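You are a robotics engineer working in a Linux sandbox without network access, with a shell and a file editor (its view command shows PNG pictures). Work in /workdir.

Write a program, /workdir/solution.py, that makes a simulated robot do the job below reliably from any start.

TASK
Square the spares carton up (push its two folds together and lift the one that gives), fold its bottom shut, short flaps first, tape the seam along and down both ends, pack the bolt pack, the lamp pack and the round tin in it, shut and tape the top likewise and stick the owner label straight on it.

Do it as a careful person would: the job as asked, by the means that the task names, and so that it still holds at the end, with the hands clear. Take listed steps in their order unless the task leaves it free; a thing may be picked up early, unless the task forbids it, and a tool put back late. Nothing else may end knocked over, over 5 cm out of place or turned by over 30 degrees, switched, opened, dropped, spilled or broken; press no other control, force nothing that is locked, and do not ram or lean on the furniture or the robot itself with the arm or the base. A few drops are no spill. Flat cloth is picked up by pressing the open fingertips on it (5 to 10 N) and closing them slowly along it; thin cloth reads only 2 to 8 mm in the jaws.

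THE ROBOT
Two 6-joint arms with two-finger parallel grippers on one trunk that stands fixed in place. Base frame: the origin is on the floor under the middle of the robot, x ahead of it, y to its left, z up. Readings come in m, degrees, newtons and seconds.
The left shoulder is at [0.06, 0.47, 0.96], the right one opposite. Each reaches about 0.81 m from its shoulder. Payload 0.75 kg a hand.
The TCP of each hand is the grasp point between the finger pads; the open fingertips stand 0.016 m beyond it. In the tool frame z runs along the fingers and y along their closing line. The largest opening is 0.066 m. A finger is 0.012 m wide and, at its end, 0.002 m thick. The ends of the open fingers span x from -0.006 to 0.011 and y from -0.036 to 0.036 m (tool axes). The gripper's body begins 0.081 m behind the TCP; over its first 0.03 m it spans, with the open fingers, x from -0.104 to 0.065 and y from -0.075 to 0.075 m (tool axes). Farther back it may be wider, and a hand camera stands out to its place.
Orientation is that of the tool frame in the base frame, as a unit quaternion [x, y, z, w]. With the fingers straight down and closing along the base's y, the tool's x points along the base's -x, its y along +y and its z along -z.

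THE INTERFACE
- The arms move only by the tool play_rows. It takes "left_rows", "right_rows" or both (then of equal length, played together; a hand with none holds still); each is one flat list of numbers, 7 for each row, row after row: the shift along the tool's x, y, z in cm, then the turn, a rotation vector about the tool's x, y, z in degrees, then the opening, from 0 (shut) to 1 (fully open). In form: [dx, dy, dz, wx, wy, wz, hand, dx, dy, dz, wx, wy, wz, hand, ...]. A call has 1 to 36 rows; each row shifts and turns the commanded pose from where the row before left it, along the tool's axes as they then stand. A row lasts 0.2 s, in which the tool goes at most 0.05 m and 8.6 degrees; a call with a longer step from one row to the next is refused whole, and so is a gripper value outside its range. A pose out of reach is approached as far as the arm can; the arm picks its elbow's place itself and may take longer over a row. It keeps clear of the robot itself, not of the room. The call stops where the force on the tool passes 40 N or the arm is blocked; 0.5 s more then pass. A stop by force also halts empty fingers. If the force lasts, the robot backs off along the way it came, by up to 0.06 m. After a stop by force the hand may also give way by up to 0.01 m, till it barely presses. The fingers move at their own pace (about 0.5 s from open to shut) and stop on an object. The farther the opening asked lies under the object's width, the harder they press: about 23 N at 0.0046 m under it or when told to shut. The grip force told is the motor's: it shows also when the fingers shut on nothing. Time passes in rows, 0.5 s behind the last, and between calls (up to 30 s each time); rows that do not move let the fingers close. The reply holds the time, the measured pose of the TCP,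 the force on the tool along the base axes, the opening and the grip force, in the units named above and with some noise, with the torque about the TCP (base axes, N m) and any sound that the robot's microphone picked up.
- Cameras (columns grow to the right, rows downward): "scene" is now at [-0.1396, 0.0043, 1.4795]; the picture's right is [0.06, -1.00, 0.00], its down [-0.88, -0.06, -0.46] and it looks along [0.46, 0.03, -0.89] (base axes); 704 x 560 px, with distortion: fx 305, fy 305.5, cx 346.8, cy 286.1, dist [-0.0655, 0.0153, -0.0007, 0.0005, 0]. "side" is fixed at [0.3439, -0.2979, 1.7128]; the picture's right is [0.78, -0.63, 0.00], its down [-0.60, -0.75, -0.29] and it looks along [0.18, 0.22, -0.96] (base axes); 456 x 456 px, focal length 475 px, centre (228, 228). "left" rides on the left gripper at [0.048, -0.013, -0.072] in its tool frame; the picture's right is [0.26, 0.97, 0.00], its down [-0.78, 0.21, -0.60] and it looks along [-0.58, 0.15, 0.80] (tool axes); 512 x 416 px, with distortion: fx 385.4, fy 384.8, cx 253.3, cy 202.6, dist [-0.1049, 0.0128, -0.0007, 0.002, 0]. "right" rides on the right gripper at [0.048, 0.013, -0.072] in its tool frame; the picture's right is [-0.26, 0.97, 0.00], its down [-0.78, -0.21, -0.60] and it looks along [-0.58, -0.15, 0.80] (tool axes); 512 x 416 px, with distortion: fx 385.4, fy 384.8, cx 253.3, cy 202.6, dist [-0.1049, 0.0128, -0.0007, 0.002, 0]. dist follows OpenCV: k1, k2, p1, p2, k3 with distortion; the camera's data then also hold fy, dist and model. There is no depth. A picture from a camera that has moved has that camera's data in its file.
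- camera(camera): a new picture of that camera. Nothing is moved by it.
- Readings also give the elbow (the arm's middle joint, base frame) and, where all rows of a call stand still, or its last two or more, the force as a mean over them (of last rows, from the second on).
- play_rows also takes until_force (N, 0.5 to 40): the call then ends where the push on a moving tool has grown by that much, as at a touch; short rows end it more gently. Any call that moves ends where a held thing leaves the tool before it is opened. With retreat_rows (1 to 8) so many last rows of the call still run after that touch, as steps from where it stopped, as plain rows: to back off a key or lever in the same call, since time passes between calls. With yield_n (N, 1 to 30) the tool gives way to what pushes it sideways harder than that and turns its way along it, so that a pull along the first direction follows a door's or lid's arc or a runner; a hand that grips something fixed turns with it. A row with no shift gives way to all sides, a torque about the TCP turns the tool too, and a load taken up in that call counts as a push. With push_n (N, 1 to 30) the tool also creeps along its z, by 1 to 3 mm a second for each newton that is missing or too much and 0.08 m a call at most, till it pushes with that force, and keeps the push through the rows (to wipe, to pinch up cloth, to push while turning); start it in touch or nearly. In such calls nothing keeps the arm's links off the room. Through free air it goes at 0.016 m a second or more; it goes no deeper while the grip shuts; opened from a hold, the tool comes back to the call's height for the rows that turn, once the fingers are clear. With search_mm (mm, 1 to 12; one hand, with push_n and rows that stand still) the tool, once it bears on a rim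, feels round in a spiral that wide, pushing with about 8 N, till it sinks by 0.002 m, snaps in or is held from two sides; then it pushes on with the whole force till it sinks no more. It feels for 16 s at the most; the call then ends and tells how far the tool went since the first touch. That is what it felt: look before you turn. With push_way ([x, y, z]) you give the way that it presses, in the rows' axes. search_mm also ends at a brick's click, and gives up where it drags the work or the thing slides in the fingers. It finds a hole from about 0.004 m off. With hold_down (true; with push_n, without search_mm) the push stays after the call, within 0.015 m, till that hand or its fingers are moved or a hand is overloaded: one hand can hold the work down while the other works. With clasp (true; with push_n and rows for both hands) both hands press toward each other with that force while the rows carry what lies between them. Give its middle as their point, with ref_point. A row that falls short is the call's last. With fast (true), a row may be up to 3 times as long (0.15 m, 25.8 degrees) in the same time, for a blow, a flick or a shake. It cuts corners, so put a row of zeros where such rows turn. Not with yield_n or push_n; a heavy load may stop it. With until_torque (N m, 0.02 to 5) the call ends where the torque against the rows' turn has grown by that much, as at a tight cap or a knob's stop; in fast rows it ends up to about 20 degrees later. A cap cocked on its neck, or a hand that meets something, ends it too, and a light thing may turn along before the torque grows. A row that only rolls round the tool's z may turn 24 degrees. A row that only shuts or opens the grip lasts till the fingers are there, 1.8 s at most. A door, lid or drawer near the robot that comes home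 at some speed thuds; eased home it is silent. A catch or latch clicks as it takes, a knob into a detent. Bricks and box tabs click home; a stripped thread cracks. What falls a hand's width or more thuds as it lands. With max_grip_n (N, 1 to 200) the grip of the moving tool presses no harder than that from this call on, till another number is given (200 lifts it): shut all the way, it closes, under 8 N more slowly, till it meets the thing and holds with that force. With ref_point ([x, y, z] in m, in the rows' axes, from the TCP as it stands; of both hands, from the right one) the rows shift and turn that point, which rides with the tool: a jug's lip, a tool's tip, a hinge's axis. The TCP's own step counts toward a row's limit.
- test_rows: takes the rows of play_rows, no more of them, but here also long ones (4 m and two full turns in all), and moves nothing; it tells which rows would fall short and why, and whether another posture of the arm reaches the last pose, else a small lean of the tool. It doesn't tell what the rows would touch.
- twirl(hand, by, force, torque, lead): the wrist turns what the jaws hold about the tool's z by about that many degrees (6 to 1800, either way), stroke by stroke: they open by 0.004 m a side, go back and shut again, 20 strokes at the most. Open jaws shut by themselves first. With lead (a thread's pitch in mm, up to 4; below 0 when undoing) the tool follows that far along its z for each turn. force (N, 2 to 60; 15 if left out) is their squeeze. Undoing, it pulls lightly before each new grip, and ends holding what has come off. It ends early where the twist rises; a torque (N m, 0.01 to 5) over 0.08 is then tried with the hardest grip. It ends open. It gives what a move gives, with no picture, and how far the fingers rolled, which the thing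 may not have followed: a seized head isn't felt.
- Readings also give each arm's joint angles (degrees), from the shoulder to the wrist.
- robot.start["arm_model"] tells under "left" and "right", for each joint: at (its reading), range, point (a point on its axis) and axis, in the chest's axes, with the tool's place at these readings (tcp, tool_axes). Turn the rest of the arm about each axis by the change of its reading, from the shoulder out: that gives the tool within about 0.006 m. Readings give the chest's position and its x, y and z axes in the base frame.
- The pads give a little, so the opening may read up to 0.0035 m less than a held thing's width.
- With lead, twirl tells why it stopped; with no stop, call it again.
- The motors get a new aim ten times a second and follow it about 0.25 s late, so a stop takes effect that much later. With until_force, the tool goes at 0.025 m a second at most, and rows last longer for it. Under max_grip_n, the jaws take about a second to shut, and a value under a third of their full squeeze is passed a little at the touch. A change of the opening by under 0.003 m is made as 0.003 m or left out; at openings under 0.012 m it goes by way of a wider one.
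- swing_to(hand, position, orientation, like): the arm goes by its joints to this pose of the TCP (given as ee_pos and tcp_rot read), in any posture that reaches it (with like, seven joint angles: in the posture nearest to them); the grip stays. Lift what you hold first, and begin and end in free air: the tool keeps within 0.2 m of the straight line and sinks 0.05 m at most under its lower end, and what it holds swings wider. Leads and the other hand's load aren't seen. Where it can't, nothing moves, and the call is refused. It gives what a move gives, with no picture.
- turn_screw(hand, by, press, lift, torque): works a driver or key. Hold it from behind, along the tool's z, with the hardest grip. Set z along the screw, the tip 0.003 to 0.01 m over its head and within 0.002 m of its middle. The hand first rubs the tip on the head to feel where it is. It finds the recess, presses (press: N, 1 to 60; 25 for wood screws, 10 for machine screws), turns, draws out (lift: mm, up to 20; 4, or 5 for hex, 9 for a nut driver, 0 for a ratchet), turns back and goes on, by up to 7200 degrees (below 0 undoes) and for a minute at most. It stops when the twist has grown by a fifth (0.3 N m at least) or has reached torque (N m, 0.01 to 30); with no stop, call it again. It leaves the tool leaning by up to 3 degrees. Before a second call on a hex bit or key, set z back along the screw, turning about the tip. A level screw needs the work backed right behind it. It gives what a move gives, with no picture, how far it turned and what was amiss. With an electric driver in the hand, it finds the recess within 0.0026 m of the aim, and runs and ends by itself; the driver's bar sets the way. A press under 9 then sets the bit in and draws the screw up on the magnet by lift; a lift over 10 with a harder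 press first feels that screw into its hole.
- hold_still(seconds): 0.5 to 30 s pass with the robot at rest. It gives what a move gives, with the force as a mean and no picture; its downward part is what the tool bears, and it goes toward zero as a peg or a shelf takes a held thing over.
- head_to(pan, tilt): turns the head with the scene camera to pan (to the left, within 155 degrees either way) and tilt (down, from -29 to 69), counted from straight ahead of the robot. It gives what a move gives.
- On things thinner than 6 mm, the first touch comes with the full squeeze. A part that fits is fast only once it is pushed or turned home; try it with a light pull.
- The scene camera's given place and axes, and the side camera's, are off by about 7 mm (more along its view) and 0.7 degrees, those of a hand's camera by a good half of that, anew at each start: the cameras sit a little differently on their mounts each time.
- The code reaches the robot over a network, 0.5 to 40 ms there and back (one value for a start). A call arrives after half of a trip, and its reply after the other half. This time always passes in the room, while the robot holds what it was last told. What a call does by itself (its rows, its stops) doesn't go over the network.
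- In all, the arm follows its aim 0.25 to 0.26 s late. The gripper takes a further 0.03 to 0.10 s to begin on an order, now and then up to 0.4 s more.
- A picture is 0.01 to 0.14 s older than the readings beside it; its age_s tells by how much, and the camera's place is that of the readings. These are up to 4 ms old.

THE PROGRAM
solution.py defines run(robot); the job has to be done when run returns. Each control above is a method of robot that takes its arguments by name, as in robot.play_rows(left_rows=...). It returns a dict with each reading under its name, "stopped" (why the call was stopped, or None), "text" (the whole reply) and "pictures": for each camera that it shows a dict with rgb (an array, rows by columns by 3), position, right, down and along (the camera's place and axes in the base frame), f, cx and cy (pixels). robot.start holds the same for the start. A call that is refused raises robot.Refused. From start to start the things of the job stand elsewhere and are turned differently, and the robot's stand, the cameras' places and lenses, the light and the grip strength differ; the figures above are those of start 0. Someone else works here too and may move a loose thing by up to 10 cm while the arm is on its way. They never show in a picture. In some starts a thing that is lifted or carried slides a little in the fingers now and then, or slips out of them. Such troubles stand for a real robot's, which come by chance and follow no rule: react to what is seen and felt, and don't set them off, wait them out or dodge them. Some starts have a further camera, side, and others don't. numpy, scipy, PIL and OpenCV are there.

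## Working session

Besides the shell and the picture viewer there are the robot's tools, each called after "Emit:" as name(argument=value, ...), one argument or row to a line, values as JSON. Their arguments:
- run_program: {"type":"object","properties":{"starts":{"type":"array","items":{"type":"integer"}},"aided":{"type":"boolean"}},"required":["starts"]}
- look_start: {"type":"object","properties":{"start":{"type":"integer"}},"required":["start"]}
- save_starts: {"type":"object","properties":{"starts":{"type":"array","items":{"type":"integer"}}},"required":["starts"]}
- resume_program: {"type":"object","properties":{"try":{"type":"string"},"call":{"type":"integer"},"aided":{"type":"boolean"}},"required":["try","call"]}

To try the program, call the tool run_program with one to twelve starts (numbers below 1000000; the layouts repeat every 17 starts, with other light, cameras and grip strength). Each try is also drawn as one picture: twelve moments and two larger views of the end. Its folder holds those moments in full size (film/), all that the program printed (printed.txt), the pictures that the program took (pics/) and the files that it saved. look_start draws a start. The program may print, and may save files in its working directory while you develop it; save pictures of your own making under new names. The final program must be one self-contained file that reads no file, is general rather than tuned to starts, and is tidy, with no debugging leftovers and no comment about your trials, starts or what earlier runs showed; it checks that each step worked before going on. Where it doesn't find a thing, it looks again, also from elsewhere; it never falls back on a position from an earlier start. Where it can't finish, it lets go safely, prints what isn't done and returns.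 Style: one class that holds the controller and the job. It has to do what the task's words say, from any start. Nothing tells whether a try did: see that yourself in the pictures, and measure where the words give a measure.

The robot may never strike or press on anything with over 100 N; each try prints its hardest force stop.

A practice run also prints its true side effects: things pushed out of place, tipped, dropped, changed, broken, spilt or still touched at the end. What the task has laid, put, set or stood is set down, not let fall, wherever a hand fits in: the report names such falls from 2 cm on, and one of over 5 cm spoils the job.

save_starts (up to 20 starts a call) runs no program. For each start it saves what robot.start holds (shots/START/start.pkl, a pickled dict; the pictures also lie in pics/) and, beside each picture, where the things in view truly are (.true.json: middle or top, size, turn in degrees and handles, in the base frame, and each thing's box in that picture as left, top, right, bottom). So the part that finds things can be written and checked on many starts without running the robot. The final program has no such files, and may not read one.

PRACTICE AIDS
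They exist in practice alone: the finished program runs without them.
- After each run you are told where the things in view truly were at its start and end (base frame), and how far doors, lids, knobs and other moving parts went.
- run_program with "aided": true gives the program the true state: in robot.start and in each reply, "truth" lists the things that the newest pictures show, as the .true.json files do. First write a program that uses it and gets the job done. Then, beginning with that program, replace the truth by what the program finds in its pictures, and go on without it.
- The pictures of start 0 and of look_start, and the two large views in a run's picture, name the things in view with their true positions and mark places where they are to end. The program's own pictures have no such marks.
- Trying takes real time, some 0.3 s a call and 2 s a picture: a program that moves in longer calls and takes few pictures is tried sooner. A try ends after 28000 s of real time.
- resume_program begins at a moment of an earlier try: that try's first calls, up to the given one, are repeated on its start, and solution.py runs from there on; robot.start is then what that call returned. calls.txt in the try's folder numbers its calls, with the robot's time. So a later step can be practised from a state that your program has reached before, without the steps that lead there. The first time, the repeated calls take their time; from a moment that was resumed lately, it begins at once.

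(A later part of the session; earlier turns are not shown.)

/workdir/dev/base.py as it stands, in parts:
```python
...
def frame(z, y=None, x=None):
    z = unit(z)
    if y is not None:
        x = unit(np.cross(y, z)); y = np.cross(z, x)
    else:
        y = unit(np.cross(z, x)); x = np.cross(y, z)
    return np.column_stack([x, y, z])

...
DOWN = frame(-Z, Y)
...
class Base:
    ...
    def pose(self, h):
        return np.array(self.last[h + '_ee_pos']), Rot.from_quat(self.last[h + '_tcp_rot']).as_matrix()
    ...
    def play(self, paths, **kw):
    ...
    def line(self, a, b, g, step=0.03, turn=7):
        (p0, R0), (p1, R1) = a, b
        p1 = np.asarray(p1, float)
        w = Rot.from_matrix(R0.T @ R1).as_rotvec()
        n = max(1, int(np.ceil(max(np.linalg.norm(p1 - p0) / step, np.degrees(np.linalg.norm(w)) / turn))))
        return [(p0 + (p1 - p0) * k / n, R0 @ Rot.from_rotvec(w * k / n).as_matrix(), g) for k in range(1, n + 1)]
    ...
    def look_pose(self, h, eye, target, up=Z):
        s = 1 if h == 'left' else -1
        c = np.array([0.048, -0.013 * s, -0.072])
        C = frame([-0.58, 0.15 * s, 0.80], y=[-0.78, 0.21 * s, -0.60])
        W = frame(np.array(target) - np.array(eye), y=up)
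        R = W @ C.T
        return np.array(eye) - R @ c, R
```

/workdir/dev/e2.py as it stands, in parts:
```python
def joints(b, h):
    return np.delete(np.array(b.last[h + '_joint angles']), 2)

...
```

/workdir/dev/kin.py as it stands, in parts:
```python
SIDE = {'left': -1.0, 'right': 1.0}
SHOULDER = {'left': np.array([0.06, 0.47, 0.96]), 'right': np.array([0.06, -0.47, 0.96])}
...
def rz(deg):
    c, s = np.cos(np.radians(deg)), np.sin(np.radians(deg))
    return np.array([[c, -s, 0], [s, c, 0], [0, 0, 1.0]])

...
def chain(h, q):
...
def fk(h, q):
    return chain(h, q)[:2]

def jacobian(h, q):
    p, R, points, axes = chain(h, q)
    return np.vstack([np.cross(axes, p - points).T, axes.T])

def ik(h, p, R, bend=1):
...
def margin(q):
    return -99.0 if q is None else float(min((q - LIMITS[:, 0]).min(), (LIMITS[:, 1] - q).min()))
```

```bash
cd /workdir; ls runs; head -8 runs/003*/printed.txt | cut -c1-600
```

```text
002_start0
003_start0
003_start1
003_start6
==> runs/003_start0/printed.txt <==
every row is in reach
left hand would fall short: row 1 (row 1: the arm is stretched; short by 0.295 m and 0.0 degrees; no clear posture reaches the last pose from here)
end left t 282.4 p [0.425  0.232  1.0025] err [0.9 1.6 3.9] [-0.2 -0.5  0.3] F [1.4, -0.5, 2.0] w 0.0659 q [47.9, 0.8, 0.0, 111.0, -46.5, 50.4, -97.7] None
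end right t 282.4 p [ 0.4536 -0.3533  1.0249] err [-3.4 -0.4 -7.7] [ 0.   1.1 -0.4] F [0.2, 1.0, -2.6] w 0.0659 q [36.5, 3.5, 0.0, 104.0, -47.7, 71.5, -102.8] None

==> runs/003_start1/printed.txt <==
every row is in reach
left hand would fall short: row 1 (row 1: the arm is stretched; short by 0.307 m and 0.0 degrees; no clear posture reaches the last pose from here)
end left t 282.4 p [0.4252 0.2315 1.0021] err [1.1 1.1 3.5] [-0.6 -0.5  0.6] F [-0.2, -0.4, 2.0] w 0.0659 q [47.9, 0.9, 0.0, 110.8, -46.2, 50.5, -97.6] None
end right t 282.4 p [ 0.4539 -0.3544  1.024 ] err [-3.1 -1.5 -8.6] [ 0.1  1.  -0.3] F [-0.6, 0.3, -4.5] w 0.0659 q [36.3, 3.3, 0.0, 104.4, -47.8, 71.0, -102.7] None

==> runs/003_start6/printed.txt <==
every row is in reach
left hand would fall short: row 1 (row 1: the arm is stretched; short by 0.338 m and 0.0 degrees; no clear posture reaches the last pose from here)
end left t 282.8 p [0.4264 0.2325 1.0003] err [2.3 2.1 1.7] [ 0.2 -0.6  0.3] F [-0.7, 0.7, 0.9] w 0.0661 q [47.9, 1.2, 0.0, 111.0, -46.9, 50.4, -97.6] None
end right t 282.8 p [ 0.4536 -0.3542  1.0248] err [-3.4 -1.3 -7.8] [ 0.   0.7 -0.3] F [0.3, 0.6, -3.5] w 0.0661 q [36.4, 3.2, 0.0, 104.4, -47.9, 71.1, -102.5] None
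```

```bash
cd /workdir; cat > dev/cam.py <<'E'
TABLE = 0.72
class View:
    def __init__(self, pic):
        self.rgb = pic.get('rgb')
        self.p = np.array(pic['position'], float)
        u, _, vt = np.linalg.svd(np.column_stack([pic['right'], pic['down'], pic['along']]))
        self.R = u @ vt
        self.K = np.array([[pic['f'], 0, pic['cx']], [0, pic.get('fy', pic['f']), pic['cy']], [0, 0, 1.0]])
        self.dist = np.array(pic.get('dist', np.zeros(5)), float)
    def project(self, P):
        c = (np.asarray(P, float) - self.p) @ self.R
        z = np.maximum(c[..., 2], 1e-4)
        x, y = c[..., 0] / z, c[..., 1] / z
        k1, k2, p1, p2, k3 = self.dist
        r2 = np.minimum(x * x + y * y, 3.0)
        k = 1 + r2 * (k1 + r2 * (k2 + r2 * k3))
        u = x * k + 2 * p1 * x * y + p2 * (r2 + 2 * x * x)
        v = y * k + p1 * (r2 + 2 * y * y) + 2 * p2 * x * y
        return np.stack([u * self.K[0, 0] + self.K[0, 2], v * self.K[1, 1] + self.K[1, 2]], -1)
    def local(self, uv):
        n = cv2.undistortPointsIter(np.asarray(uv, float).reshape(-1, 1, 2), self.K, self.dist, None, None, (3, 20, 1e-6))[:, 0]
        return np.column_stack([n, np.ones(len(n))])
    def rays(self, uv):
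        return self.local(uv) @ self.R.T
    def ground(self, uv, z=TABLE):
        d = self.rays(uv)
        return self.p + d * ((z - self.p[2]) / d[:, 2])[:, None]
    def ortho(self, x0, x1, y0, y1, res=0.001, z=TABLE, img=None):
        xs, ys = np.arange(x1, x0, -res), np.arange(y1, y0, -res)
        P = np.stack(np.broadcast_arrays(xs[:, None], ys[None, :], z), -1)
        uv = self.project(P).astype(np.float32)
        return cv2.remap(self.rgb if img is None else img, uv[..., 0], uv[..., 1], cv2.INTER_LINEAR)
E
cat > dev/lib.py <<'E'
import json,glob,os,sys
for f in ['base','kin','cam']: exec(open(f'/workdir/dev/{f}.py').read())
def load(f):
    f=f.replace('.png','')
    d=json.load(open(f+'.json')); d['rgb']=cv2.imread(f+'.png')[...,::-1].copy(); return View(d)
def save(f,a): cv2.imwrite(f,a[...,::-1] if a.ndim==3 else a)
E
cat > dev/ba.py <<'E'
exec(open('/workdir/dev/lib.py').read())
from scipy.optimize import least_squares
from scipy.sparse import lil_matrix
run=sys.argv[1]
data=pickle.load(open(run+'/data.pkl','rb'))
fs=sorted(glob.glob(run+'/pics/*.png'))[4:]
assert len(fs)==len(data)
V=[load(f) for f in fs]
masks={}
for h in ('left','right'):
    st=np.array([v.rgb.max(2) for v,d in zip(V,data) if d['cam']==h])
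    m=(np.percentile(st,92,axis=0)>125).astype(np.uint8)
    masks[h]=cv2.erode(cv2.morphologyEx(m,cv2.MORPH_CLOSE,np.ones((9,9))),np.ones((7,7)))*255
    save(f'v/mask_{h}.png',masks[h])
sift=cv2.SIFT_create(1500,contrastThreshold=0.01)
F=[]
for v,d in zip(V[1:],data[1:]):
    g=cv2.cvtColor(v.rgb,cv2.COLOR_RGB2GRAY)
    hsv=cv2.cvtColor(cv2.GaussianBlur(v.rgb,(0,0),2),cv2.COLOR_RGB2HSV)
    m=cv2.erode(((hsv[...,1]<70)&(hsv[...,2]<170)).astype(np.uint8),np.ones((9,9)))*masks[d['cam']]
    o=v.ortho(0.2,0.95,-0.6,0.6,0.001,img=g); mo=v.ortho(0.2,0.95,-0.6,0.6,0.001,img=m)
    k,de=sift.detectAndCompute(o,cv2.erode(mo,np.ones((7,7))))
    pt=np.array([a.pt for a in k]).reshape(-1,2)
    P=np.column_stack([0.95-pt[:,1]*0.001,0.6-pt[:,0]*0.001,np.full(len(pt),TABLE)])
    c=(P-v.p)@v.R
    F.append((P,c/c[:,2:],de))
V=V[1:];data=data[1:]
M=[];bf=cv2.BFMatcher()
rng=np.random.default_rng(0)
for i in range(len(V)):
    for j in range(i):
        if len(F[i][0])<20 or len(F[j][0])<20: continue
        near=(np.abs(F[i][0][:,None,:2]-F[j][0][None,:,:2]).max(2)<0.09).astype(np.uint8)
        if near.sum()<200: continue
        m=[a[0] for a in bf.knnMatch(F[i][2],F[j][2],2,mask=near) if len(a)==2 and a[0].distance<0.75*a[1].distance]
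        if len(m)<15: continue
        a=np.array([x.queryIdx for x in m]);b=np.array([x.trainIdx for x in m])
        H,inl=cv2.findHomography(F[i][0][a,:2],F[j][0][b,:2],cv2.RANSAC,0.0012)
        if H is None or inl.sum()<15: continue
        k=rng.permutation(np.flatnonzero(inl))[:40]
        M.append((i,j,F[i][1][a[k]],F[j][1][b[k]]))
I=np.concatenate([[m[0]]*len(m[2]) for m in M]);J=np.concatenate([[m[1]]*len(m[2]) for m in M])
A=np.vstack([m[2] for m in M]);B=np.vstack([m[3] for m in M])
P0=np.array([v.p for v in V]);R0=np.array([v.R for v in V]);n=len(V)
def poses(x):
    x=x.reshape(n,6); return P0+x[:,:3],Rot.from_rotvec(x[:,3:]).as_matrix()@R0
def res(x):
    p,R=poses(x)
    def g(I,A):
        d=np.einsum('nij,nj->ni',R[I],A); return (p[I]+d*((TABLE-p[I,2])/d[:,2])[:,None])[:,:2]
    sc=(p[I,2]+p[J,2]-2*TABLE)/0.6
    return np.concatenate([((g(I,A)-g(J,B))/sc[:,None]/0.0004).ravel(),(x.reshape(n,6)/[.02,.02,.02,.2,.2,.2]).ravel()])
x=np.zeros(6*n)
import scipy.sparse as sp
for it in range(12):
    r=res(x); Jm=np.zeros((len(r),6*n),np.float32)
    for k in range(6*n):
        e=np.zeros(6*n);e[k]=1e-6; Jm[:,k]=(res(x+e)-r)/1e-6
    w=1/(1+(r/max(1.5,60/3**it))**2); w[-6*n:]=1
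    Js=sp.csr_matrix(Jm).astype(float); Hs=(Js.T@sp.diags(w)@Js).toarray()
    x-=np.linalg.solve(Hs,Js.T@(w*r))
print(len(M),len(I),np.median(abs(r)))
p,R=poses(x); sd=np.sqrt(np.diag(np.linalg.inv(Hs))).reshape(n,6)
out=[]
for k in range(n):
    out.append(dict(f=fs[k+1],p=p[k],R=R[k],p0=P0[k],R0=R0[k],n=int((I==k).sum()+(J==k).sum()),d=data[k]))
pickle.dump(out,open(run+'/ba.pkl','wb'))
E
(for s in 0 1; do python3 dev/ba.py runs/003_start$s & done; wait; python3 dev/ba.py runs/003_start6) 2>&1 | tail
```

```text
751 24309 0.6418994947480497
720 22878 0.6933438067677895
573 15929 0.7993981976087612
```

```bash
cd /workdir; cat > dev/ba2.py <<'E'
exec(open('/workdir/dev/lib.py').read())
from scipy.optimize import least_squares
for s in [0,1,6]:
  out=pickle.load(open(f'runs/003_start{s}/ba.pkl','rb'))
  for h in ('left','right'):
    O=[o for o in out if o['d']['cam']==h and o['n']>100]
    for o in O:
        l=o['d']['last']; pt=np.array(l[h+'_ee_pos']); q=np.delete(l[h+'_joint angles'],2); pf,Rt=fk(h,q)
        o['q']=q; o['c']=Rt.T@(o['p0']-pt); o['C']=Rt.T@o['R0']; o['qc']=ik(h,*o['d']['cmd'])
        D=o['R']@o['R0'].T
        if s==0 and h=='right' or s==1 and h=='left' and 0: print(h,q,o['n'],'fk',((pf-pt)*1000).round(1),'tcp',((o['p']+D@(pt-o['p0'])-pt)*1000).round(1),'rot',Rot.from_matrix(D).as_rotvec(degrees=True).round(1),(Rt.T@Rot.from_matrix(D).as_rotvec(degrees=True)).round(1))
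    c=np.mean([o['c'] for o in O],0); C=Rot.from_matrix([o['C'] for o in O]).mean().as_matrix()
    def res(x,ret=False):
        r=[]
        for o in O:
            p,R=fk(h,o['q']+x[:6]); G=Rot.from_rotvec(np.radians(x[12:15])).as_matrix()
            p=G@(p-SHOULDER[h])+SHOULDER[h]+x[15:18]/1000;R=G@R
            pc=p+R@(c+x[6:9]/1000); Rc=R@Rot.from_rotvec(np.radians(x[9:12])).as_matrix()@C
            r.append(np.r_[(o['p']-pc)*1000,Rot.from_matrix(o['R']@Rc.T).as_rotvec(degrees=True)*4])
        if ret: return np.array(r)/[1,1,1,4,4,4]
        return np.r_[np.ravel(r),x/np.repeat([3,3,4,.5,.5,5],3)]
    x=least_squares(res,np.zeros(18)).x
    print(s,h,len(O),c,'dq',x[:6].round(2),'cam',x[6:12].round(2),'base',x[12:].round(2),'rms',res(x,True).std(0).round(2))
E
python3 dev/ba2.py
```

```text
0 left 29 [ 0.0489 -0.013  -0.0734] dq [ 0.37  0.42 -0.54  0.93  0.43  2.35] cam [-1.69  1.71  0.38  0.09  0.01 -0.08] base [-0.13 -0.08 -0.01  4.33  2.93  0.31] rms [0.54 0.46 0.33 0.04 0.05 0.04]
right [ 18.1   9.7 113.   21.2  60.4  25.5] 603 fk [0.1 0.1 0.2] tcp [-4.4 -7.  -2.1] rot [-2.3 -0.7  2.1] [ 2.4 -0.9 -1.9]
right [ 68.4  23.   88.1 -55.2 105.5 -74.3] 600 fk [-0.2 -0.3  0.1] tcp [-0.7  5.3  9. ] rot [-1.4 -2.5  0.9] [0.4 2.9 0.6]
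right [ 43.8 -28.3 146.6 -87.6  30.1 -47. ] 641 fk [-0.   0.2  0.1] tcp [-4.2  5.5  6.2] rot [-2.4 -1.9  1.3] [ 0.8  1.2 -3. ]
right [ 18.3  47.2  56.7   0.8 107.8  10. ] 532 fk [ 0.1 -0.2  0. ] tcp [-1.1 -6.9  0.7] rot [-2.9 -0.6  0.9] [ 3.  -0.2  0.8]
right [  7.9   0.5 107.3  -9.1  76.9 -74.1] 454 fk [0.4 0.1 0. ] tcp [-2.7 -6.5  3.5] rot [-3.3  0.2  1.3] [ 0.3  3.4 -1.1]
right [ 30.5 -13.7 132.8 -47.6  58.8 -62.3] 559 fk [-0.1 -0.1 -0.2] tcp [0.4 0.3 7. ] rot [-2.8 -1.1  1.5] [ 0.9  2.6 -1.9]
right [  62.8    5.4  106.2  -56.6   64.2 -142.5] 624 fk [-0.   0.5  0.6] tcp [-1.6  3.2  8.3] rot [-1.7 -2.8  1.2] [-2.6  1.7 -1.6]
right [ 40.2  45.4  54.2 -28.4  99.2 -95.8] 293 fk [-0.2 -0.1 -0.5] tcp [ 0.  -0.9  5.4] rot [-3.  -1.6  0.5] [-1.   3.2  0.3]
right [19.7 29.3 74.6 36.  98.8 -5.3] 877 fk [ 0.2 -0.4  0. ] tcp [-4.7 -4.6 -5.4] rot [-2.9 -0.8  1.1] [3.1 0.7 0.3]
right [10.3 17.2 99.3 56.2 80.9  3.9] 890 fk [ 0.3 -0.  -0.2] tcp [-8.9 -3.6 -7.8] rot [-2.6 -0.4  1.8] [ 3.1  0.2 -0.7]
right [ 10.7  10.4 117.4  83.7  58.5  14.9] 1437 fk [0.1 0.3 0.1] tcp [-11.4   1.3  -7.8] rot [-2.3 -0.7  2.3] [ 2.6 -0.3 -1.9]
right [ 27.   24.2  76.7   4.1  74.  -63. ] 1199 fk [ 0.1 -0.5 -0.2] tcp [-1.2 -4.   0.6] rot [-3.1 -0.8  1. ] [ 0.8  3.  -1.2]
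right [ -3.6  -6.3 124.9  43.   76.  -15.3] 789 fk [-0.1  0.2 -0.1] tcp [-9.4 -5.1 -4.8] rot [-2.7  0.3  2. ] [ 3.   1.3 -1.1]
right [ 22.6  -1.6 103.1  27.7  66.5  82.7] 555 fk [-0.4  0.1 -0.3] tcp [-3.8 -7.3 -3.2] rot [-2.8 -1.3  1. ] [ 0.4 -2.8 -1.6]
right [ 4.9 18.3 98.  40.4 86.7  1.6] 693 fk [-0.3 -0.1  0.3] tcp [-7.6 -6.2 -6.1] rot [-2.7 -0.1  1.8] [ 3.2  0.3 -0.4]
right [ 61.9  28.6  68.4 -43.6 109.7 -37.6] 1113 fk [-0.3  0.1 -0.1] tcp [0.6 2.3 8.4] rot [-1.6 -2.3  0.2] [1.9 1.9 0.8]
right [ 73.4  24.1 104.1 -55.8  66.1 -19.3] 452 fk [ 0.   0.3 -0.1] tcp [-1.5  8.9  7.3] rot [-1.  -2.1  1.8] [ 2.4  1.  -1.5]
right [  9.4 -10.9 117.1  35.5  56.3  70.2] 580 fk [-0.3 -0.3 -0.1] tcp [-6.8 -5.8 -4.6] rot [-3.1 -0.7  1.3] [ 0.9 -2.4 -2.2]
right [19.1 36.5 70.1 40.4 80.5 31.2] 401 fk [-0.2 -0.  -0.2] tcp [-5.2 -4.7 -6. ] rot [-2.8 -0.8  1.2] [ 2.8 -1.3 -0.7]
right [ 29.8   9.2 112.1  -6.3  63.2  14.3] 891 fk [ 0.4 -0.  -0.1] tcp [ 0.7 -5.4  2.2] rot [-2.3 -1.   2. ] [ 2.6 -0.4 -1.8]
right [ 27.5  39.   59.2  -5.1  92.  -41.6] 644 fk [-0.4 -0.2 -0. ] tcp [-0.2 -4.9  1.7] rot [-2.9 -1.   0.8] [ 2.   2.4 -0.2]
right [ 7.4 50.8 58.9 65.4 96.6 21.4] 826 fk [ 0.1 -0.   0.3] tcp [ -8.3  -1.7 -10.9] rot [-2.7 -0.4  1.5] [ 3.  -0.7  0.1]
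right [ 41.   41.   50.4   5.9 105.5 -18.4] 374 fk [0.1 0.  0. ] tcp [-1.  -1.9  0. ] rot [-2.6 -1.7  0.1] [2.7 1.3 0.8]
right [ 74.9   9.4 108.  -64.7  97.5 -80.7] 577 fk [-0.3  0.3  0.1] tcp [-2.2  6.9  9.6] rot [-1.  -2.6  1.2] [0.2 3.  0.3]
right [-17.4 -11.6 113.8  34.2  96.7 -32.7] 320 fk [ 0.3 -0.2  0.1] tcp [-8.6 -5.7 -4.1] rot [-3.   1.2  1.2] [2.6 2.3 0.1]
right [  9.2  40.3  56.2  -4.5 109.  -83.9] 154 fk [ 0.1 -0.1  0.1] tcp [-3.  -3.8  2.7] rot [-3.8  0.1  0.7] [-0.3  3.7  0.9]
right [ 69.3  25.  110.6 -69.1  94.8 -36.6] 534 fk [ 0.  -0.3  0. ] tcp [-0.9 10.5  7.3] rot [-0.9 -2.   2. ] [2.2 1.9 0.1]
right [  36.5    3.5  104.   -47.7   71.5 -102.8] 506 fk [-0.   0.3  0. ] tcp [-1.2 -0.6  8. ] rot [-2.9 -1.7  0.9] [-1.1  3.1 -1.3]
0 right 28 [ 0.048   0.0126 -0.072 ] dq [ 0.32 -0.24 -0.14 -3.27  0.24 -0.03] cam [-1.08 -0.68 -0.95 -0.39  0.07  0.  ] base [-0.2   0.36  0.01 -4.94  2.1   0.89] rms [0.74 0.72 0.47 0.1  0.08 0.08]
1 left 28 [ 0.0491 -0.0132 -0.0724] dq [ 0.79 -0.01  0.13 -2.77 -2.25 -0.75] cam [-7.06  2.95  0.65  0.09 -0.07  0.01] base [ 0.19  0.   -0.02 -5.26  1.77  1.2 ] rms [0.36 0.43 0.3  0.05 0.07 0.04]
1 right 25 [ 0.0482  0.0127 -0.0722] dq [ 0.4   0.28  0.12 -1.14  1.26 -1.34] cam [ 3.8  -0.29 -5.42 -0.04  0.2  -0.02] base [-0.03 -0.33  0.01  6.63  2.3   1.33] rms [0.71 0.56 0.46 0.07 0.1  0.05]
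6 left 27 [ 0.0486 -0.0131 -0.0731] dq [-1.1  -0.11  0.64  3.27  1.56  0.3 ] cam [-2.97  3.05  0.16 -0.09 -0.05 -0.04] base [-0.08 -0.17  0.03  4.54 -3.85 -0.08] rms [0.5  0.55 0.53 0.08 0.09 0.06]
6 right 27 [ 0.0482  0.0126 -0.0721] dq [ 0.28  0.04  0.33 -0.19 -0.09  1.25] cam [ 3.57  0.77 -1.55  0.05 -0.42  0.04] base [-0.09 -0.17  0.01  1.47 -2.32 -0.91] rms [0.93 0.95 0.6  0.07 0.11 0.05]
```

```bash
cd /workdir
cat > dev/ba3.py <<'E'
exec(open('/workdir/dev/lib.py').read())
from scipy.optimize import least_squares
tiles=[]
def grav(h,q):
    p,R,pts,ax=chain(h,q)
    ms=[(0.8,(pts[1]+pts[2])/2,2),(0.75,(pts[2]+pts[3])/2,3),(0.75,pts[3]+0.09*R[:,2],6)]
    t=np.zeros(6)
    for m,c,n in ms: t[:n]+=(np.cross(c-pts,[0,0,-9.81*m])*ax).sum(1)[:n]
    return t
for s in [0,1,6]:
    out=pickle.load(open(f'runs/003_start{s}/ba.pkl','rb'))
    OO={};cc={}
    for h in ('left','right'):
        O=[o for o in out if o['d']['cam']==h and o['n']>100]
        for o in O:
            l=o['d']['last']; pt=np.array(l[h+'_ee_pos']); q=np.delete(l[h+'_joint angles'],2); pf,Rt=fk(h,q)
            o['q']=q; o['c']=Rt.T@(o['p0']-pt); o['C']=Rt.T@o['R0']; o['g']=grav(h,q); o['dp']=pt-pf; o['e']=np.tanh((ik(h,*o['d']['cmd'])-q)/0.2)
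        OO[h]=O; cc[h]=np.mean([o['c'] for o in O],0),Rot.from_matrix([o['C'] for o in O]).mean().as_matrix()
        print(h,cc[h][0],np.std([o['c'] for o in O],0),cc[h][1].T.ravel())
    def res(xx,ret=False):
        r=[]
        W=rz(xx[38]); w=np.r_[xx[36:38],0]/1000
        for k,h in enumerate(OO):
          x=xx[18*k:18*k+18]; c,C=cc[h]
          for o in OO[h]:
            p,R=fk(h,o['q']+x[:6]+o['g']*np.r_[0,xx[39:43],0]+o['e']*xx[43:49]); G=Rot.from_rotvec(np.radians(x[12:15])).as_matrix()
            p=G@(p+o['dp']-SHOULDER[h])+SHOULDER[h]+x[15:18]/1000;R=W@G@R;p=W@p+w
            pc=p+R@(c+x[6:9]/1000); Rc=R@Rot.from_rotvec(np.radians(x[9:12])).as_matrix()@C
            r.append(np.r_[(o['p']-pc)*1000,Rot.from_matrix(o['R']@Rc.T).as_rotvec(degrees=True)*6])
        if ret: return np.array(r)/[1,1,1,6,6,6]
        return np.r_[np.ravel(r),xx/np.r_[np.tile(np.repeat([3,3,4,.3,.3,4],3),2),50,50,5,[3]*4,[1]*6]]
    xx=least_squares(res,np.zeros(49)).x
    print(s,'world',xx[36:39].round(2),'sag',xx[39:43],'lash',xx[43:],'rms',res(xx,True).std(0).round(2))
    for k,h in enumerate(OO):
        x=xx[18*k:18*k+18]; c,C=cc[h]
        print(h,'dq',x[:6].round(2),'cam',x[6:12].round(2),'base',x[12:].round(2))
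        v=load(OO[h][0]['f']); im=np.mean([load(o['f']).rgb for o in OO[h]],0)
        im=cv2.resize(np.clip(im*2,0,255).astype(np.uint8),None,fx=2,fy=2,interpolation=cv2.INTER_CUBIC)
        for col,(p,R) in [((255,0,0),(c,C)),((0,255,0),(c+x[6:9]/1000,Rot.from_rotvec(np.radians(x[9:12])).as_matrix()@C))]:
            v.p,v.R=p,R
            for u in v.project([[a,b,0.016] for a in (-.006,.006) for b in (-.033,.033)]): cv2.circle(im,tuple((u*2+.5).round().astype(int)),3,col,-1)
        tiles.append(im[100:480,180:860])
save('v/a.png',np.vstack([np.hstack(tiles[i:i+2]) for i in (0,2,4)]))
a=[load(sorted(glob.glob(f'runs/003_start{s}/pics/*scene.png'))[1]) for s in (0,6)]
save('v/b.png',np.vstack([np.hstack([v.ortho(0,1.05,-0.7,0.7,0.002) for v in a]),np.hstack([v.rgb[:,2:702] for v in a])]))
E
python3 dev/ba3.py
```

```text
left [ 0.0489 -0.013  -0.0734] [0.0006 0.0006 0.0004] [ 0.2574  0.9663  0.0005 -0.7748  0.2067 -0.5975 -0.5775  0.1534  0.8019]
right [ 0.048   0.0126 -0.072 ] [0.0003 0.0004 0.0002] [-0.2562  0.9666  0.0002 -0.7753 -0.2054 -0.5972 -0.5773 -0.1532  0.8021]
0 world [-0.09  3.28 -0.59] sag [ 0.0075 -0.0347  0.1191  0.0503] lash [0.0202 0.0107 0.0175 0.0196 0.0113 0.0113] rms [0.56 0.54 0.35 0.07 0.07 0.06]
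left dq [-0.19  0.36 -0.35  0.97  0.45  2.41] cam [-1.75  1.77  0.6   0.08  0.02 -0.03] base [-0.12 -0.17  0.    0.11  0.46  0.35]
right dq [ 0.88 -0.2  -0.04 -3.27  0.25 -0.03] cam [-1.11 -0.73 -0.82 -0.38  0.08  0.  ] base [-0.15  0.29  0.01 -0.12 -0.44  1.02]
left [ 0.0491 -0.0132 -0.0724] [0.0006 0.0008 0.0004] [ 0.2564  0.9666 -0.     -0.7754  0.2056 -0.5971 -0.5771  0.1531  0.8022]
right [ 0.0482  0.0127 -0.0722] [0.0003 0.0004 0.0002] [-0.2574  0.9663 -0.0008 -0.7749 -0.2069 -0.5972 -0.5773 -0.1531  0.8021]
1 world [0.84 1.42 0.69] sag [ 0.0129 -0.0456  0.0903  0.0846] lash [0.0034 0.0125 0.0124 0.0158 0.0132 0.0118] rms [0.53 0.47 0.38 0.06 0.08 0.05]
left dq [ 1.51 -0.09  0.31 -2.77 -2.22 -0.73] cam [-7.12  2.98  0.9   0.1  -0.08  0.  ] base [ 0.18 -0.03 -0.01 -0.23 -0.2   1.35]
right dq [-0.28  0.23  0.28 -1.13  1.27 -1.36] cam [ 3.88 -0.23 -5.5  -0.03  0.2  -0.01] base [ 0.   -0.35 -0.01  0.23  0.21  1.15]
left [ 0.0486 -0.0131 -0.0731] [0.0007 0.001  0.0005] [ 0.2561  0.9666  0.     -0.7755  0.2055 -0.597  -0.5771  0.1529  0.8023]
right [ 0.0482  0.0126 -0.0721] [0.0004 0.0003 0.0003] [-0.2574  0.9663 -0.0008 -0.7749 -0.2069 -0.5973 -0.5774 -0.1531  0.802 ]
6 world [ 2.81 -2.94 -0.16] sag [-0.0112  0.0372 -0.0358 -0.0828] lash [ 0.004  -0.016  -0.0087 -0.0524  0.016  -0.008 ] rms [0.7  0.77 0.47 0.07 0.1  0.05]
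left dq [-1.27 -0.12  0.51  3.3   1.57  0.32] cam [-2.94  3.14  0.11 -0.09 -0.05 -0.01] base [-0.05 -0.09  0.01  0.22 -0.68 -0.12]
right dq [ 0.44  0.16  0.17 -0.23 -0.13  1.28] cam [ 3.67  0.72 -1.52  0.06 -0.41  0.01] base [-0.08 -0.17  0.01 -0.2   0.66 -0.7 ]
```

View /workdir/v/a.png

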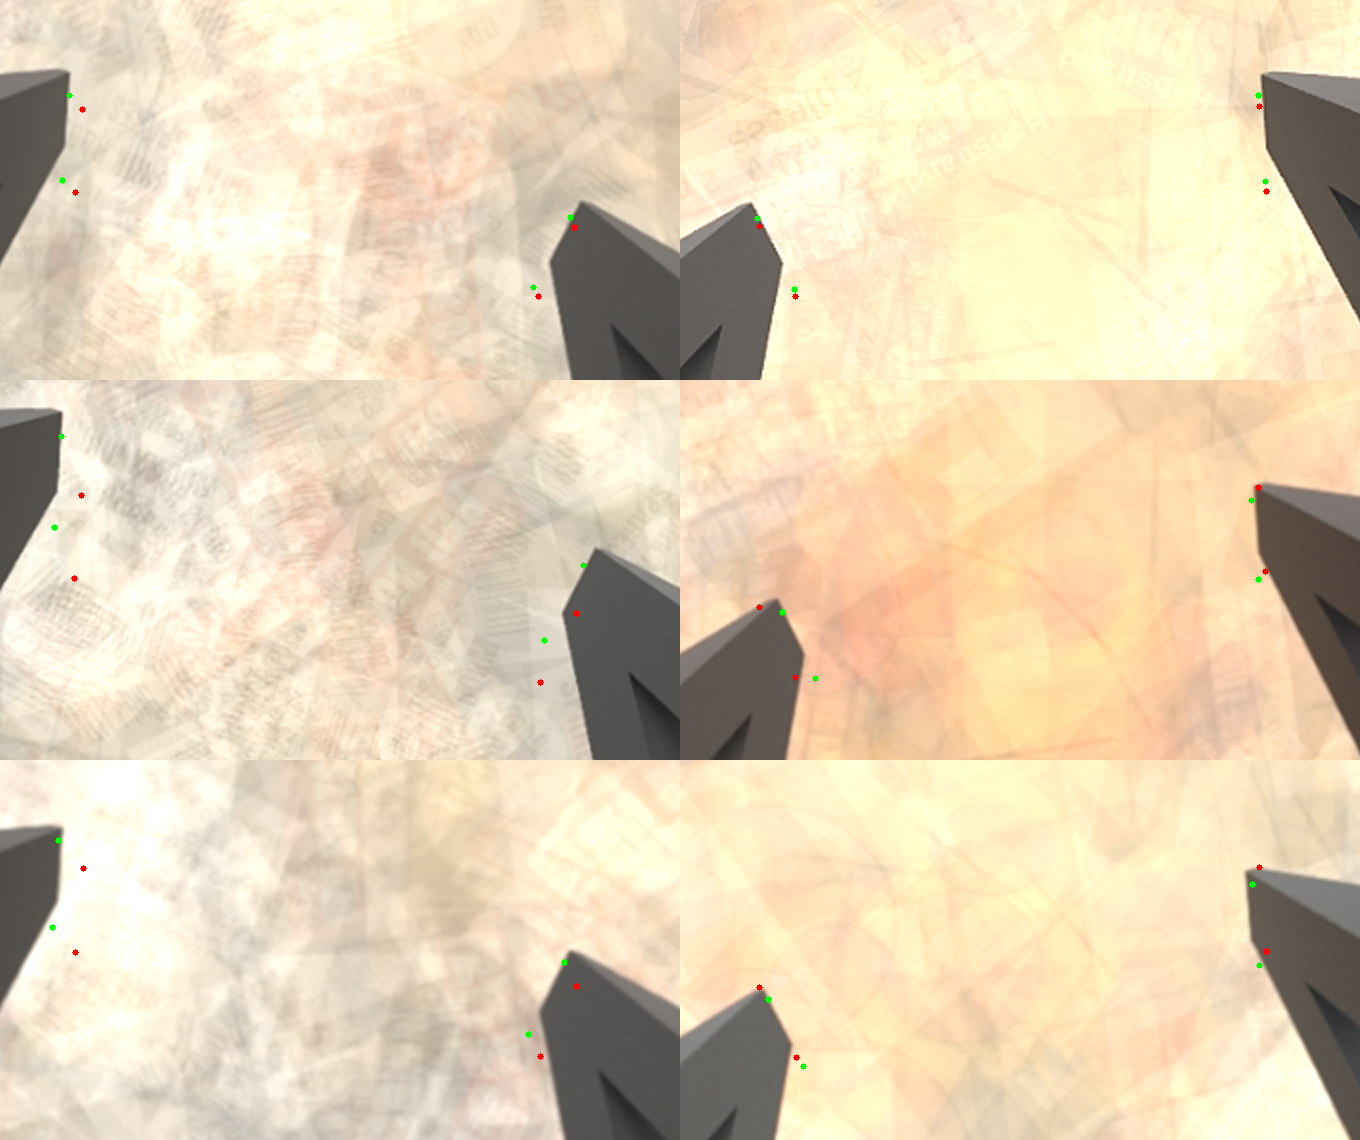

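View /workdir/v/b.png

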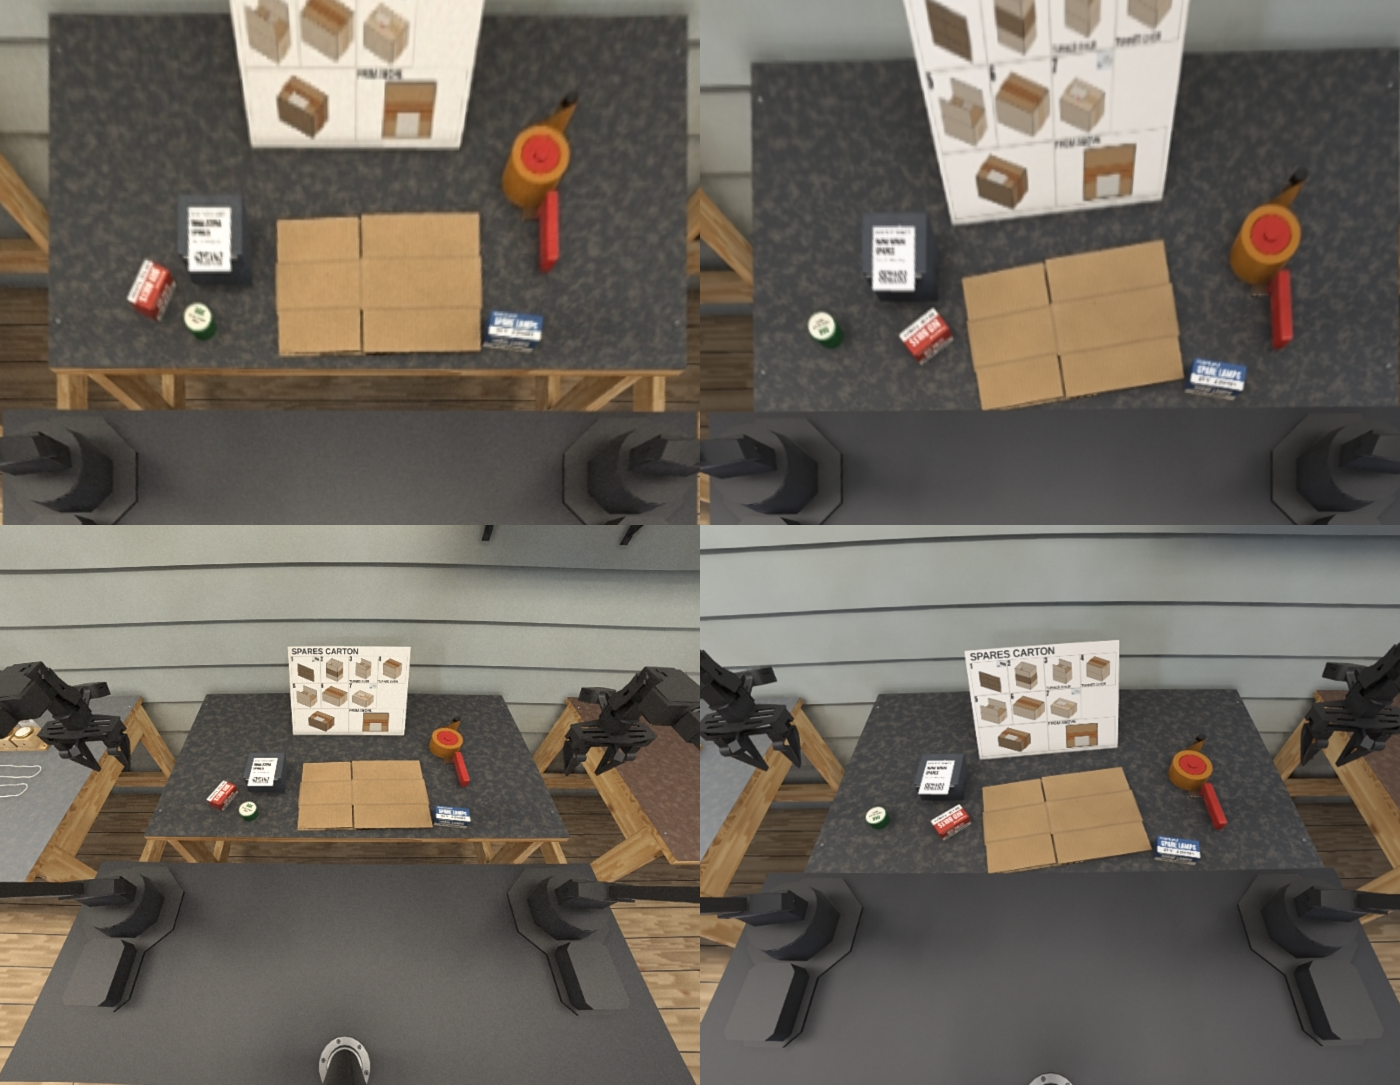

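```bash
cd /workdir; cat > dev/fr.py <<'E'
exec(open('/workdir/dev/lib.py').read())
def grav(h,q):
    p,R,pts,ax=chain(h,q)
    ms=[(0.8,(pts[1]+pts[2])/2,2),(0.75,(pts[2]+pts[3])/2,3),(0.75,pts[3]+0.09*R[:,2],6)]
    t=np.zeros(6)
    for m,c,n in ms: t[:n]+=(np.cross(c-pts,[0,0,-9.81*m])*ax).sum(1)[:n]
    return t
for s in [0,1,6]:
    data=pickle.load(open(f'runs/003_start{s}/data.pkl','rb'))
    for h in ('left','right'):
        D=[d for d in data if d['cam']==h]
        qc=np.array([ik(h,*d['cmd']) for d in D]); q=np.array([np.delete(d['last'][h+'_joint angles'],2) for d in D])
        g=np.array([grav(h,a) for a in q])[1:]; e=(qc-q)[1:]; v=np.tanh(np.diff(qc,axis=0)/2)
        tau=np.array([jacobian(h,a).T@np.r_[d['last'][h+'_force'],d['last'][h+'_moment']] for a,d in zip(q,D)])[1:]
        o=[]
        for j in range(6):
            A=np.column_stack([v[:,j],g[:,j] if 0<j<5 else 0*g[:,j],np.ones(len(v))]); c=np.linalg.lstsq(A,e[:,j],rcond=None)[0]
            A2=np.column_stack([np.radians(e[:,j]),A[:,1:]]); k=np.linalg.lstsq(A2,tau[:,j],rcond=None)[0]
            o.append(np.r_[c,np.std(e[:,j]-A@c),k[0],np.std(tau[:,j]-A2@k)])
        print(s,h,' | '.join(n+str(r.round(2)) for n,r in zip(['fric','grav','c','res','K','r'],np.array(o).T)))
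E
python3 dev/fr.py
```

```text
0 left fric[0.28 0.58 0.3  0.17 0.03 0.5 ] | grav[ 0.   -0.13 -0.21  0.65 -0.24  0.  ] | c[ 0.05  0.4   0.72  0.13 -0.22  0.31] | res[0.22 0.16 0.25 0.39 0.29 0.39] | K[  -6.81  -23.01 -196.21   -4.73   77.89   -7.05] | r[0.62 0.5  1.23 0.28 1.14 0.07]
0 right fric[0.18 0.62 0.28 0.05 0.11 0.45] | grav[ 0.   -0.13 -0.34  0.34  0.4   0.  ] | c[ 0.21  0.66  0.72 -0.56  0.01  0.24] | res[0.27 0.19 0.31 0.3  0.26 0.45] | K[ -36.31  -32.7  -139.84  -12.24   82.     -6.57] | r[0.84 0.51 1.34 0.27 1.28 0.06]
1 left fric[ 0.28  0.56  0.27  0.08 -0.01  0.42] | grav[ 0.   -0.12 -0.07  0.4  -0.21  0.  ] | c[ 0.07  0.29  0.33 -0.26 -0.23  0.35] | res[0.19 0.23 0.28 0.39 0.2  0.39] | K[ -25.45  -25.51 -203.72  -12.09   68.75   -6.85] | r[0.75 0.53 1.37 0.29 1.25 0.08]
1 right fric[0.23 0.69 0.38 0.1  0.08 0.48] | grav[ 0.   -0.17 -0.47  0.51  0.67  0.  ] | c[ 0.2   0.75  1.13 -0.58  0.13  0.25] | res[0.23 0.3  0.25 0.35 0.34 0.53] | K[ -13.25   -4.34 -213.04  -14.9    79.15   -6.12] | r[0.88 0.64 1.23 0.41 1.37 0.07]
6 left fric[0.33 0.56 0.13 0.07 0.06 0.36] | grav[ 0.   -0.16 -0.4   0.81  0.03  0.  ] | c[ 0.01  0.39  1.49  0.42 -0.15  0.13] | res[0.24 0.23 0.3  0.45 0.25 0.51] | K[  1.02 -25.04 -85.92 -17.27 -31.27  -4.51] | r[0.58 0.38 1.55 0.26 1.12 0.06]
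6 right fric[0.17 0.69 0.4  0.1  0.17 0.38] | grav[ 0.   -0.14 -0.49  0.51  0.78  0.  ] | c[ 0.18  0.83  1.05 -0.46  0.16  0.16] | res[0.26 0.24 0.29 0.44 0.3  0.68] | K[ -24.79  -13.34 -190.84   -6.94  145.87   -3.26] | r[0.89 0.58 1.07 0.33 1.21 0.06]
```

```bash
cd /workdir; cat > dev/x.py <<'E'
HANDS = ('left', 'right')
CAL = {1: {'left': ([1.51, -0.09, 0.31, -2.77, -2.22, -0.73], [-7.12, 2.98, 0.9, 0.1, -0.08, 0]), 'right': ([-0.28, 0.0, 0.15, -1.13, 1.27, -1.36], [3.88, -0.23, -5.5, -0.03, 0.2, 0])}}
class Exp(Base):
    """cmd = commanded pose in read space; aim = wanted true pose; trim = joint offset between them"""
    def __init__(self, robot, resume=None):
        Base.__init__(self, robot)
        self.dq = {h: np.array(CAL[1][h][0]) for h in HANDS}
        self.trim = {h: np.zeros(6) for h in HANDS}
        self.aim = {h: self.true(h) for h in HANDS}
        self.states = {}
        self.mem = {}
        self.T = {}
        if resume:
            S = pickle.load(open(f'/workdir/runs/{resume}/states.pkl', 'rb'))
            k = min(S, key=lambda t: abs(t - robot.start['t']))
            self.cmd, self.aim, self.trim, self.grip, self.mem = pickle.loads(S[k])
            self.states = {t: v for t, v in S.items() if t <= k}
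    def keep(self):
        self.states[self.last['t']] = pickle.dumps((self.cmd, self.aim, self.trim, self.grip, self.mem))
        pickle.dump(self.states, open('states.pkl', 'wb'))
    def q(self, h):
        return ik(h, *self.pose(h), bend=1 if self.last[h + '_joint angles'][5] > 0 else -1)
    def true(self, h):
        return fk(h, self.q(h) + self.dq[h])
    def go(self, step=0.02, turn=6, kw={}, **goals):
        paths = {}
        goals = {h: g if isinstance(g, list) else [g] for h, g in goals.items()}
        for h in goals: paths[h] = []
        at = {h: self.aim[h] for h in goals}; grip = dict(self.grip)
        for k in range(max(len(g) for g in goals.values())):
            ws = {h: g[min(k, len(g) - 1)] for h, g in goals.items()}
            n = max(len(self.line(at[h], w[:2], 0, step, turn)) for h, w in ws.items())
            for h, w in ws.items():
                if len(w) > 2: grip[h] = w[2]
                p0, R0 = at[h]; p1 = np.array(w[0], float); rv = Rot.from_matrix(R0.T @ w[1]).as_rotvec()
                for i in range(1, n + 1):
                    p, R = p0 + (p1 - p0) * i / n, R0 @ Rot.from_rotvec(rv * i / n).as_matrix()
                    q = ik(h, p, R)
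                    assert margin(q) > 1, (h, k, p, q)
                    paths[h].append(fk(h, q - self.dq[h] + self.trim[h]) + (grip[h],))
                at[h] = (p1, w[1])
        self.aim.update(at)
        self.play(paths, **kw)
        if self.last['stopped']:
            for h in goals:
                self.cmd[h] = self.pose(h); self.aim[h] = self.true(h); self.trim[h] = np.zeros(6)
        self.keep()
    def swing(self, **goals):
        paths = {}
        for h, w in goals.items():
            q0, q1 = ik(h, *self.aim[h]), ik(h, np.array(w[0]), w[1])
            assert margin(q1) > 1, (h, q1)
            n = int(abs(q1 - q0).sum() / 6) + 1
            n = max(n, int(abs(q1 - q0)[:3].sum() / 3) + 1)
            g = w[2] if len(w) > 2 else self.grip[h]
            paths[h] = [fk(h, q0 + (q1 - q0) * i / n - self.dq[h] + self.trim[h]) + (g,) for i in range(1, n + 1)]
            self.aim[h] = (np.array(w[0], float), w[1])
        self.play(paths); self.keep()
    def settle(self, *hands, n=2, gain=0.8):
        for _ in range(n):
            for h in hands:
                self.trim[h] = self.trim[h] + gain * (ik(h, *self.aim[h]) - self.dq[h] - self.q(h))
            self.go(**{h: self.aim[h] for h in hands})
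    def hand(self, **g):
        self.go(**{h: [self.aim[h] + (v,)] * 2 for h, v in g.items()})
    def wait(self, s=1):
        self.last = self.robot.hold_still(seconds=s); self.keep()
    def see(self, tag, cams=('scene',), hands=HANDS):
        for c in cams: r = self.robot.camera(camera=c)
        if not cams: r = self.last
        T = {t['name'].replace('spares carton', '').strip(): t for t in r.get('truth', [])}
        self.T.update(T)
        s = f"{tag} t{self.last['t']}"
        for h in hands:
            p, R = self.true(h)
            s += f" {h[0].upper()}{(p*1000).round().astype(int)} e{((p-self.aim[h][0])*1000).round().astype(int)} F{np.round(self.last[h+'_force']).astype(int)} w{self.last[h+'_gripper_width']*1000:.0f}"
        if '' in T: s += f" | C{T['']['centre']} y{T[''].get('yaw')} t{T[''].get('tilt')}"
        s += ' ' + ' '.join(''.join(w[0] for w in n.split()[:2]) + f"{t['now']:.0f}" for n, t in sorted(T.items()) if 'now' in t)
        extra = [l for l in self.last['text'].split('\n') if not l.startswith(('t:', 'left', 'right', 'chest', 'head'))]
        print(' '.join(s.split()), *extra)
        return T
E
cat > dev/e3.py <<'E'
def lean(h, deg):
    s = SIDE[h]
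    return frame([0, s * np.sin(np.radians(deg)), -np.cos(np.radians(deg))], x=[0, -s, -0.01 - deg / 45])

def run(robot):
    b = Exp(robot)
    b.go(left=([0.35, 0.35, 1.0], DOWN), right=([0.35, -0.35, 1.0], DOWN))
    b.last = robot.head_to(pan=0, tilt=50)
    b.swing(left=([0.445, 0.16, 0.95], lean('left', 0), 1), right=b.look_pose('right', [0.445, -0.10, 1.02], [0.445, 0.16, 1.02], Z))
    b.see('grip', ['right'])
    b.swing(left=([0.445, 0.16, 0.95], DOWN, 0))
    b.see('grip', ['right'])
    b.go(right=([0.445, -0.26, 0.95], b.aim['right'][1]))
    def tip(h, y, z, deg):
        R = lean(h, deg)
        return np.array([0.445, y, z + 0.006 * np.sin(np.radians(deg))]) - 0.016 * R[:, 2], R, 0.7
    b.go(left=tip('left', 0.185, 0.85, 0), right=tip('right', -0.262, 0.85, 25))
    b.go(left=tip('left', 0.185, 0.735, 0), right=tip('right', -0.262, 0.735, 25))
    b.see('above', ()); b.settle(*HANDS); b.see('above', ())
    b.go(left=tip('left', 0.185, 0.7215, 0), right=tip('right', -0.262, 0.722, 25), step=0.005)
    b.settle(*HANDS, n=1)
    b.see('down', ['scene', 'left', 'right', 'side'])
    b.go(left=tip('left', 0.165, 0.7215, 0), right=tip('right', -0.232, 0.722, 25), step=0.004)
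    b.see('push', ['side'])
    for a in (5, 10, 20, 30, 45, 60, 75, 90):
        yl = 0.165 - 0.10 * (a / 90)
        r = 0.162 - 0.03 * a / 90
        b.go(left=tip('left', yl, 0.7215 + 0.01 * a / 90, 50 * a / 90), right=tip('right', yl - 0.235 - r * np.cos(np.radians(a)), 0.722 + r * np.sin(np.radians(a)), 25 + 35 * a / 90), step=0.006)
        b.see(f'a{a}', ['side'] if a % 10 == 0 else ())
    b.go(right=(b.aim['right'][0] + [0, -0.08, 0], b.aim['right'][1]), step=0.005)
    b.see('rel', ['side', 'scene'])
    b.wait(5)
    b.see('rel', ['side'])
E
cat > mk <<'E'
#!/bin/bash
cd /workdir; cat dev/base.py dev/kin.py dev/cam.py dev/x.py "$@" > solution.py; python3 -m py_compile solution.py
E
chmod +x mk; ./mk dev/e3.py
```

```text
(no output)
```

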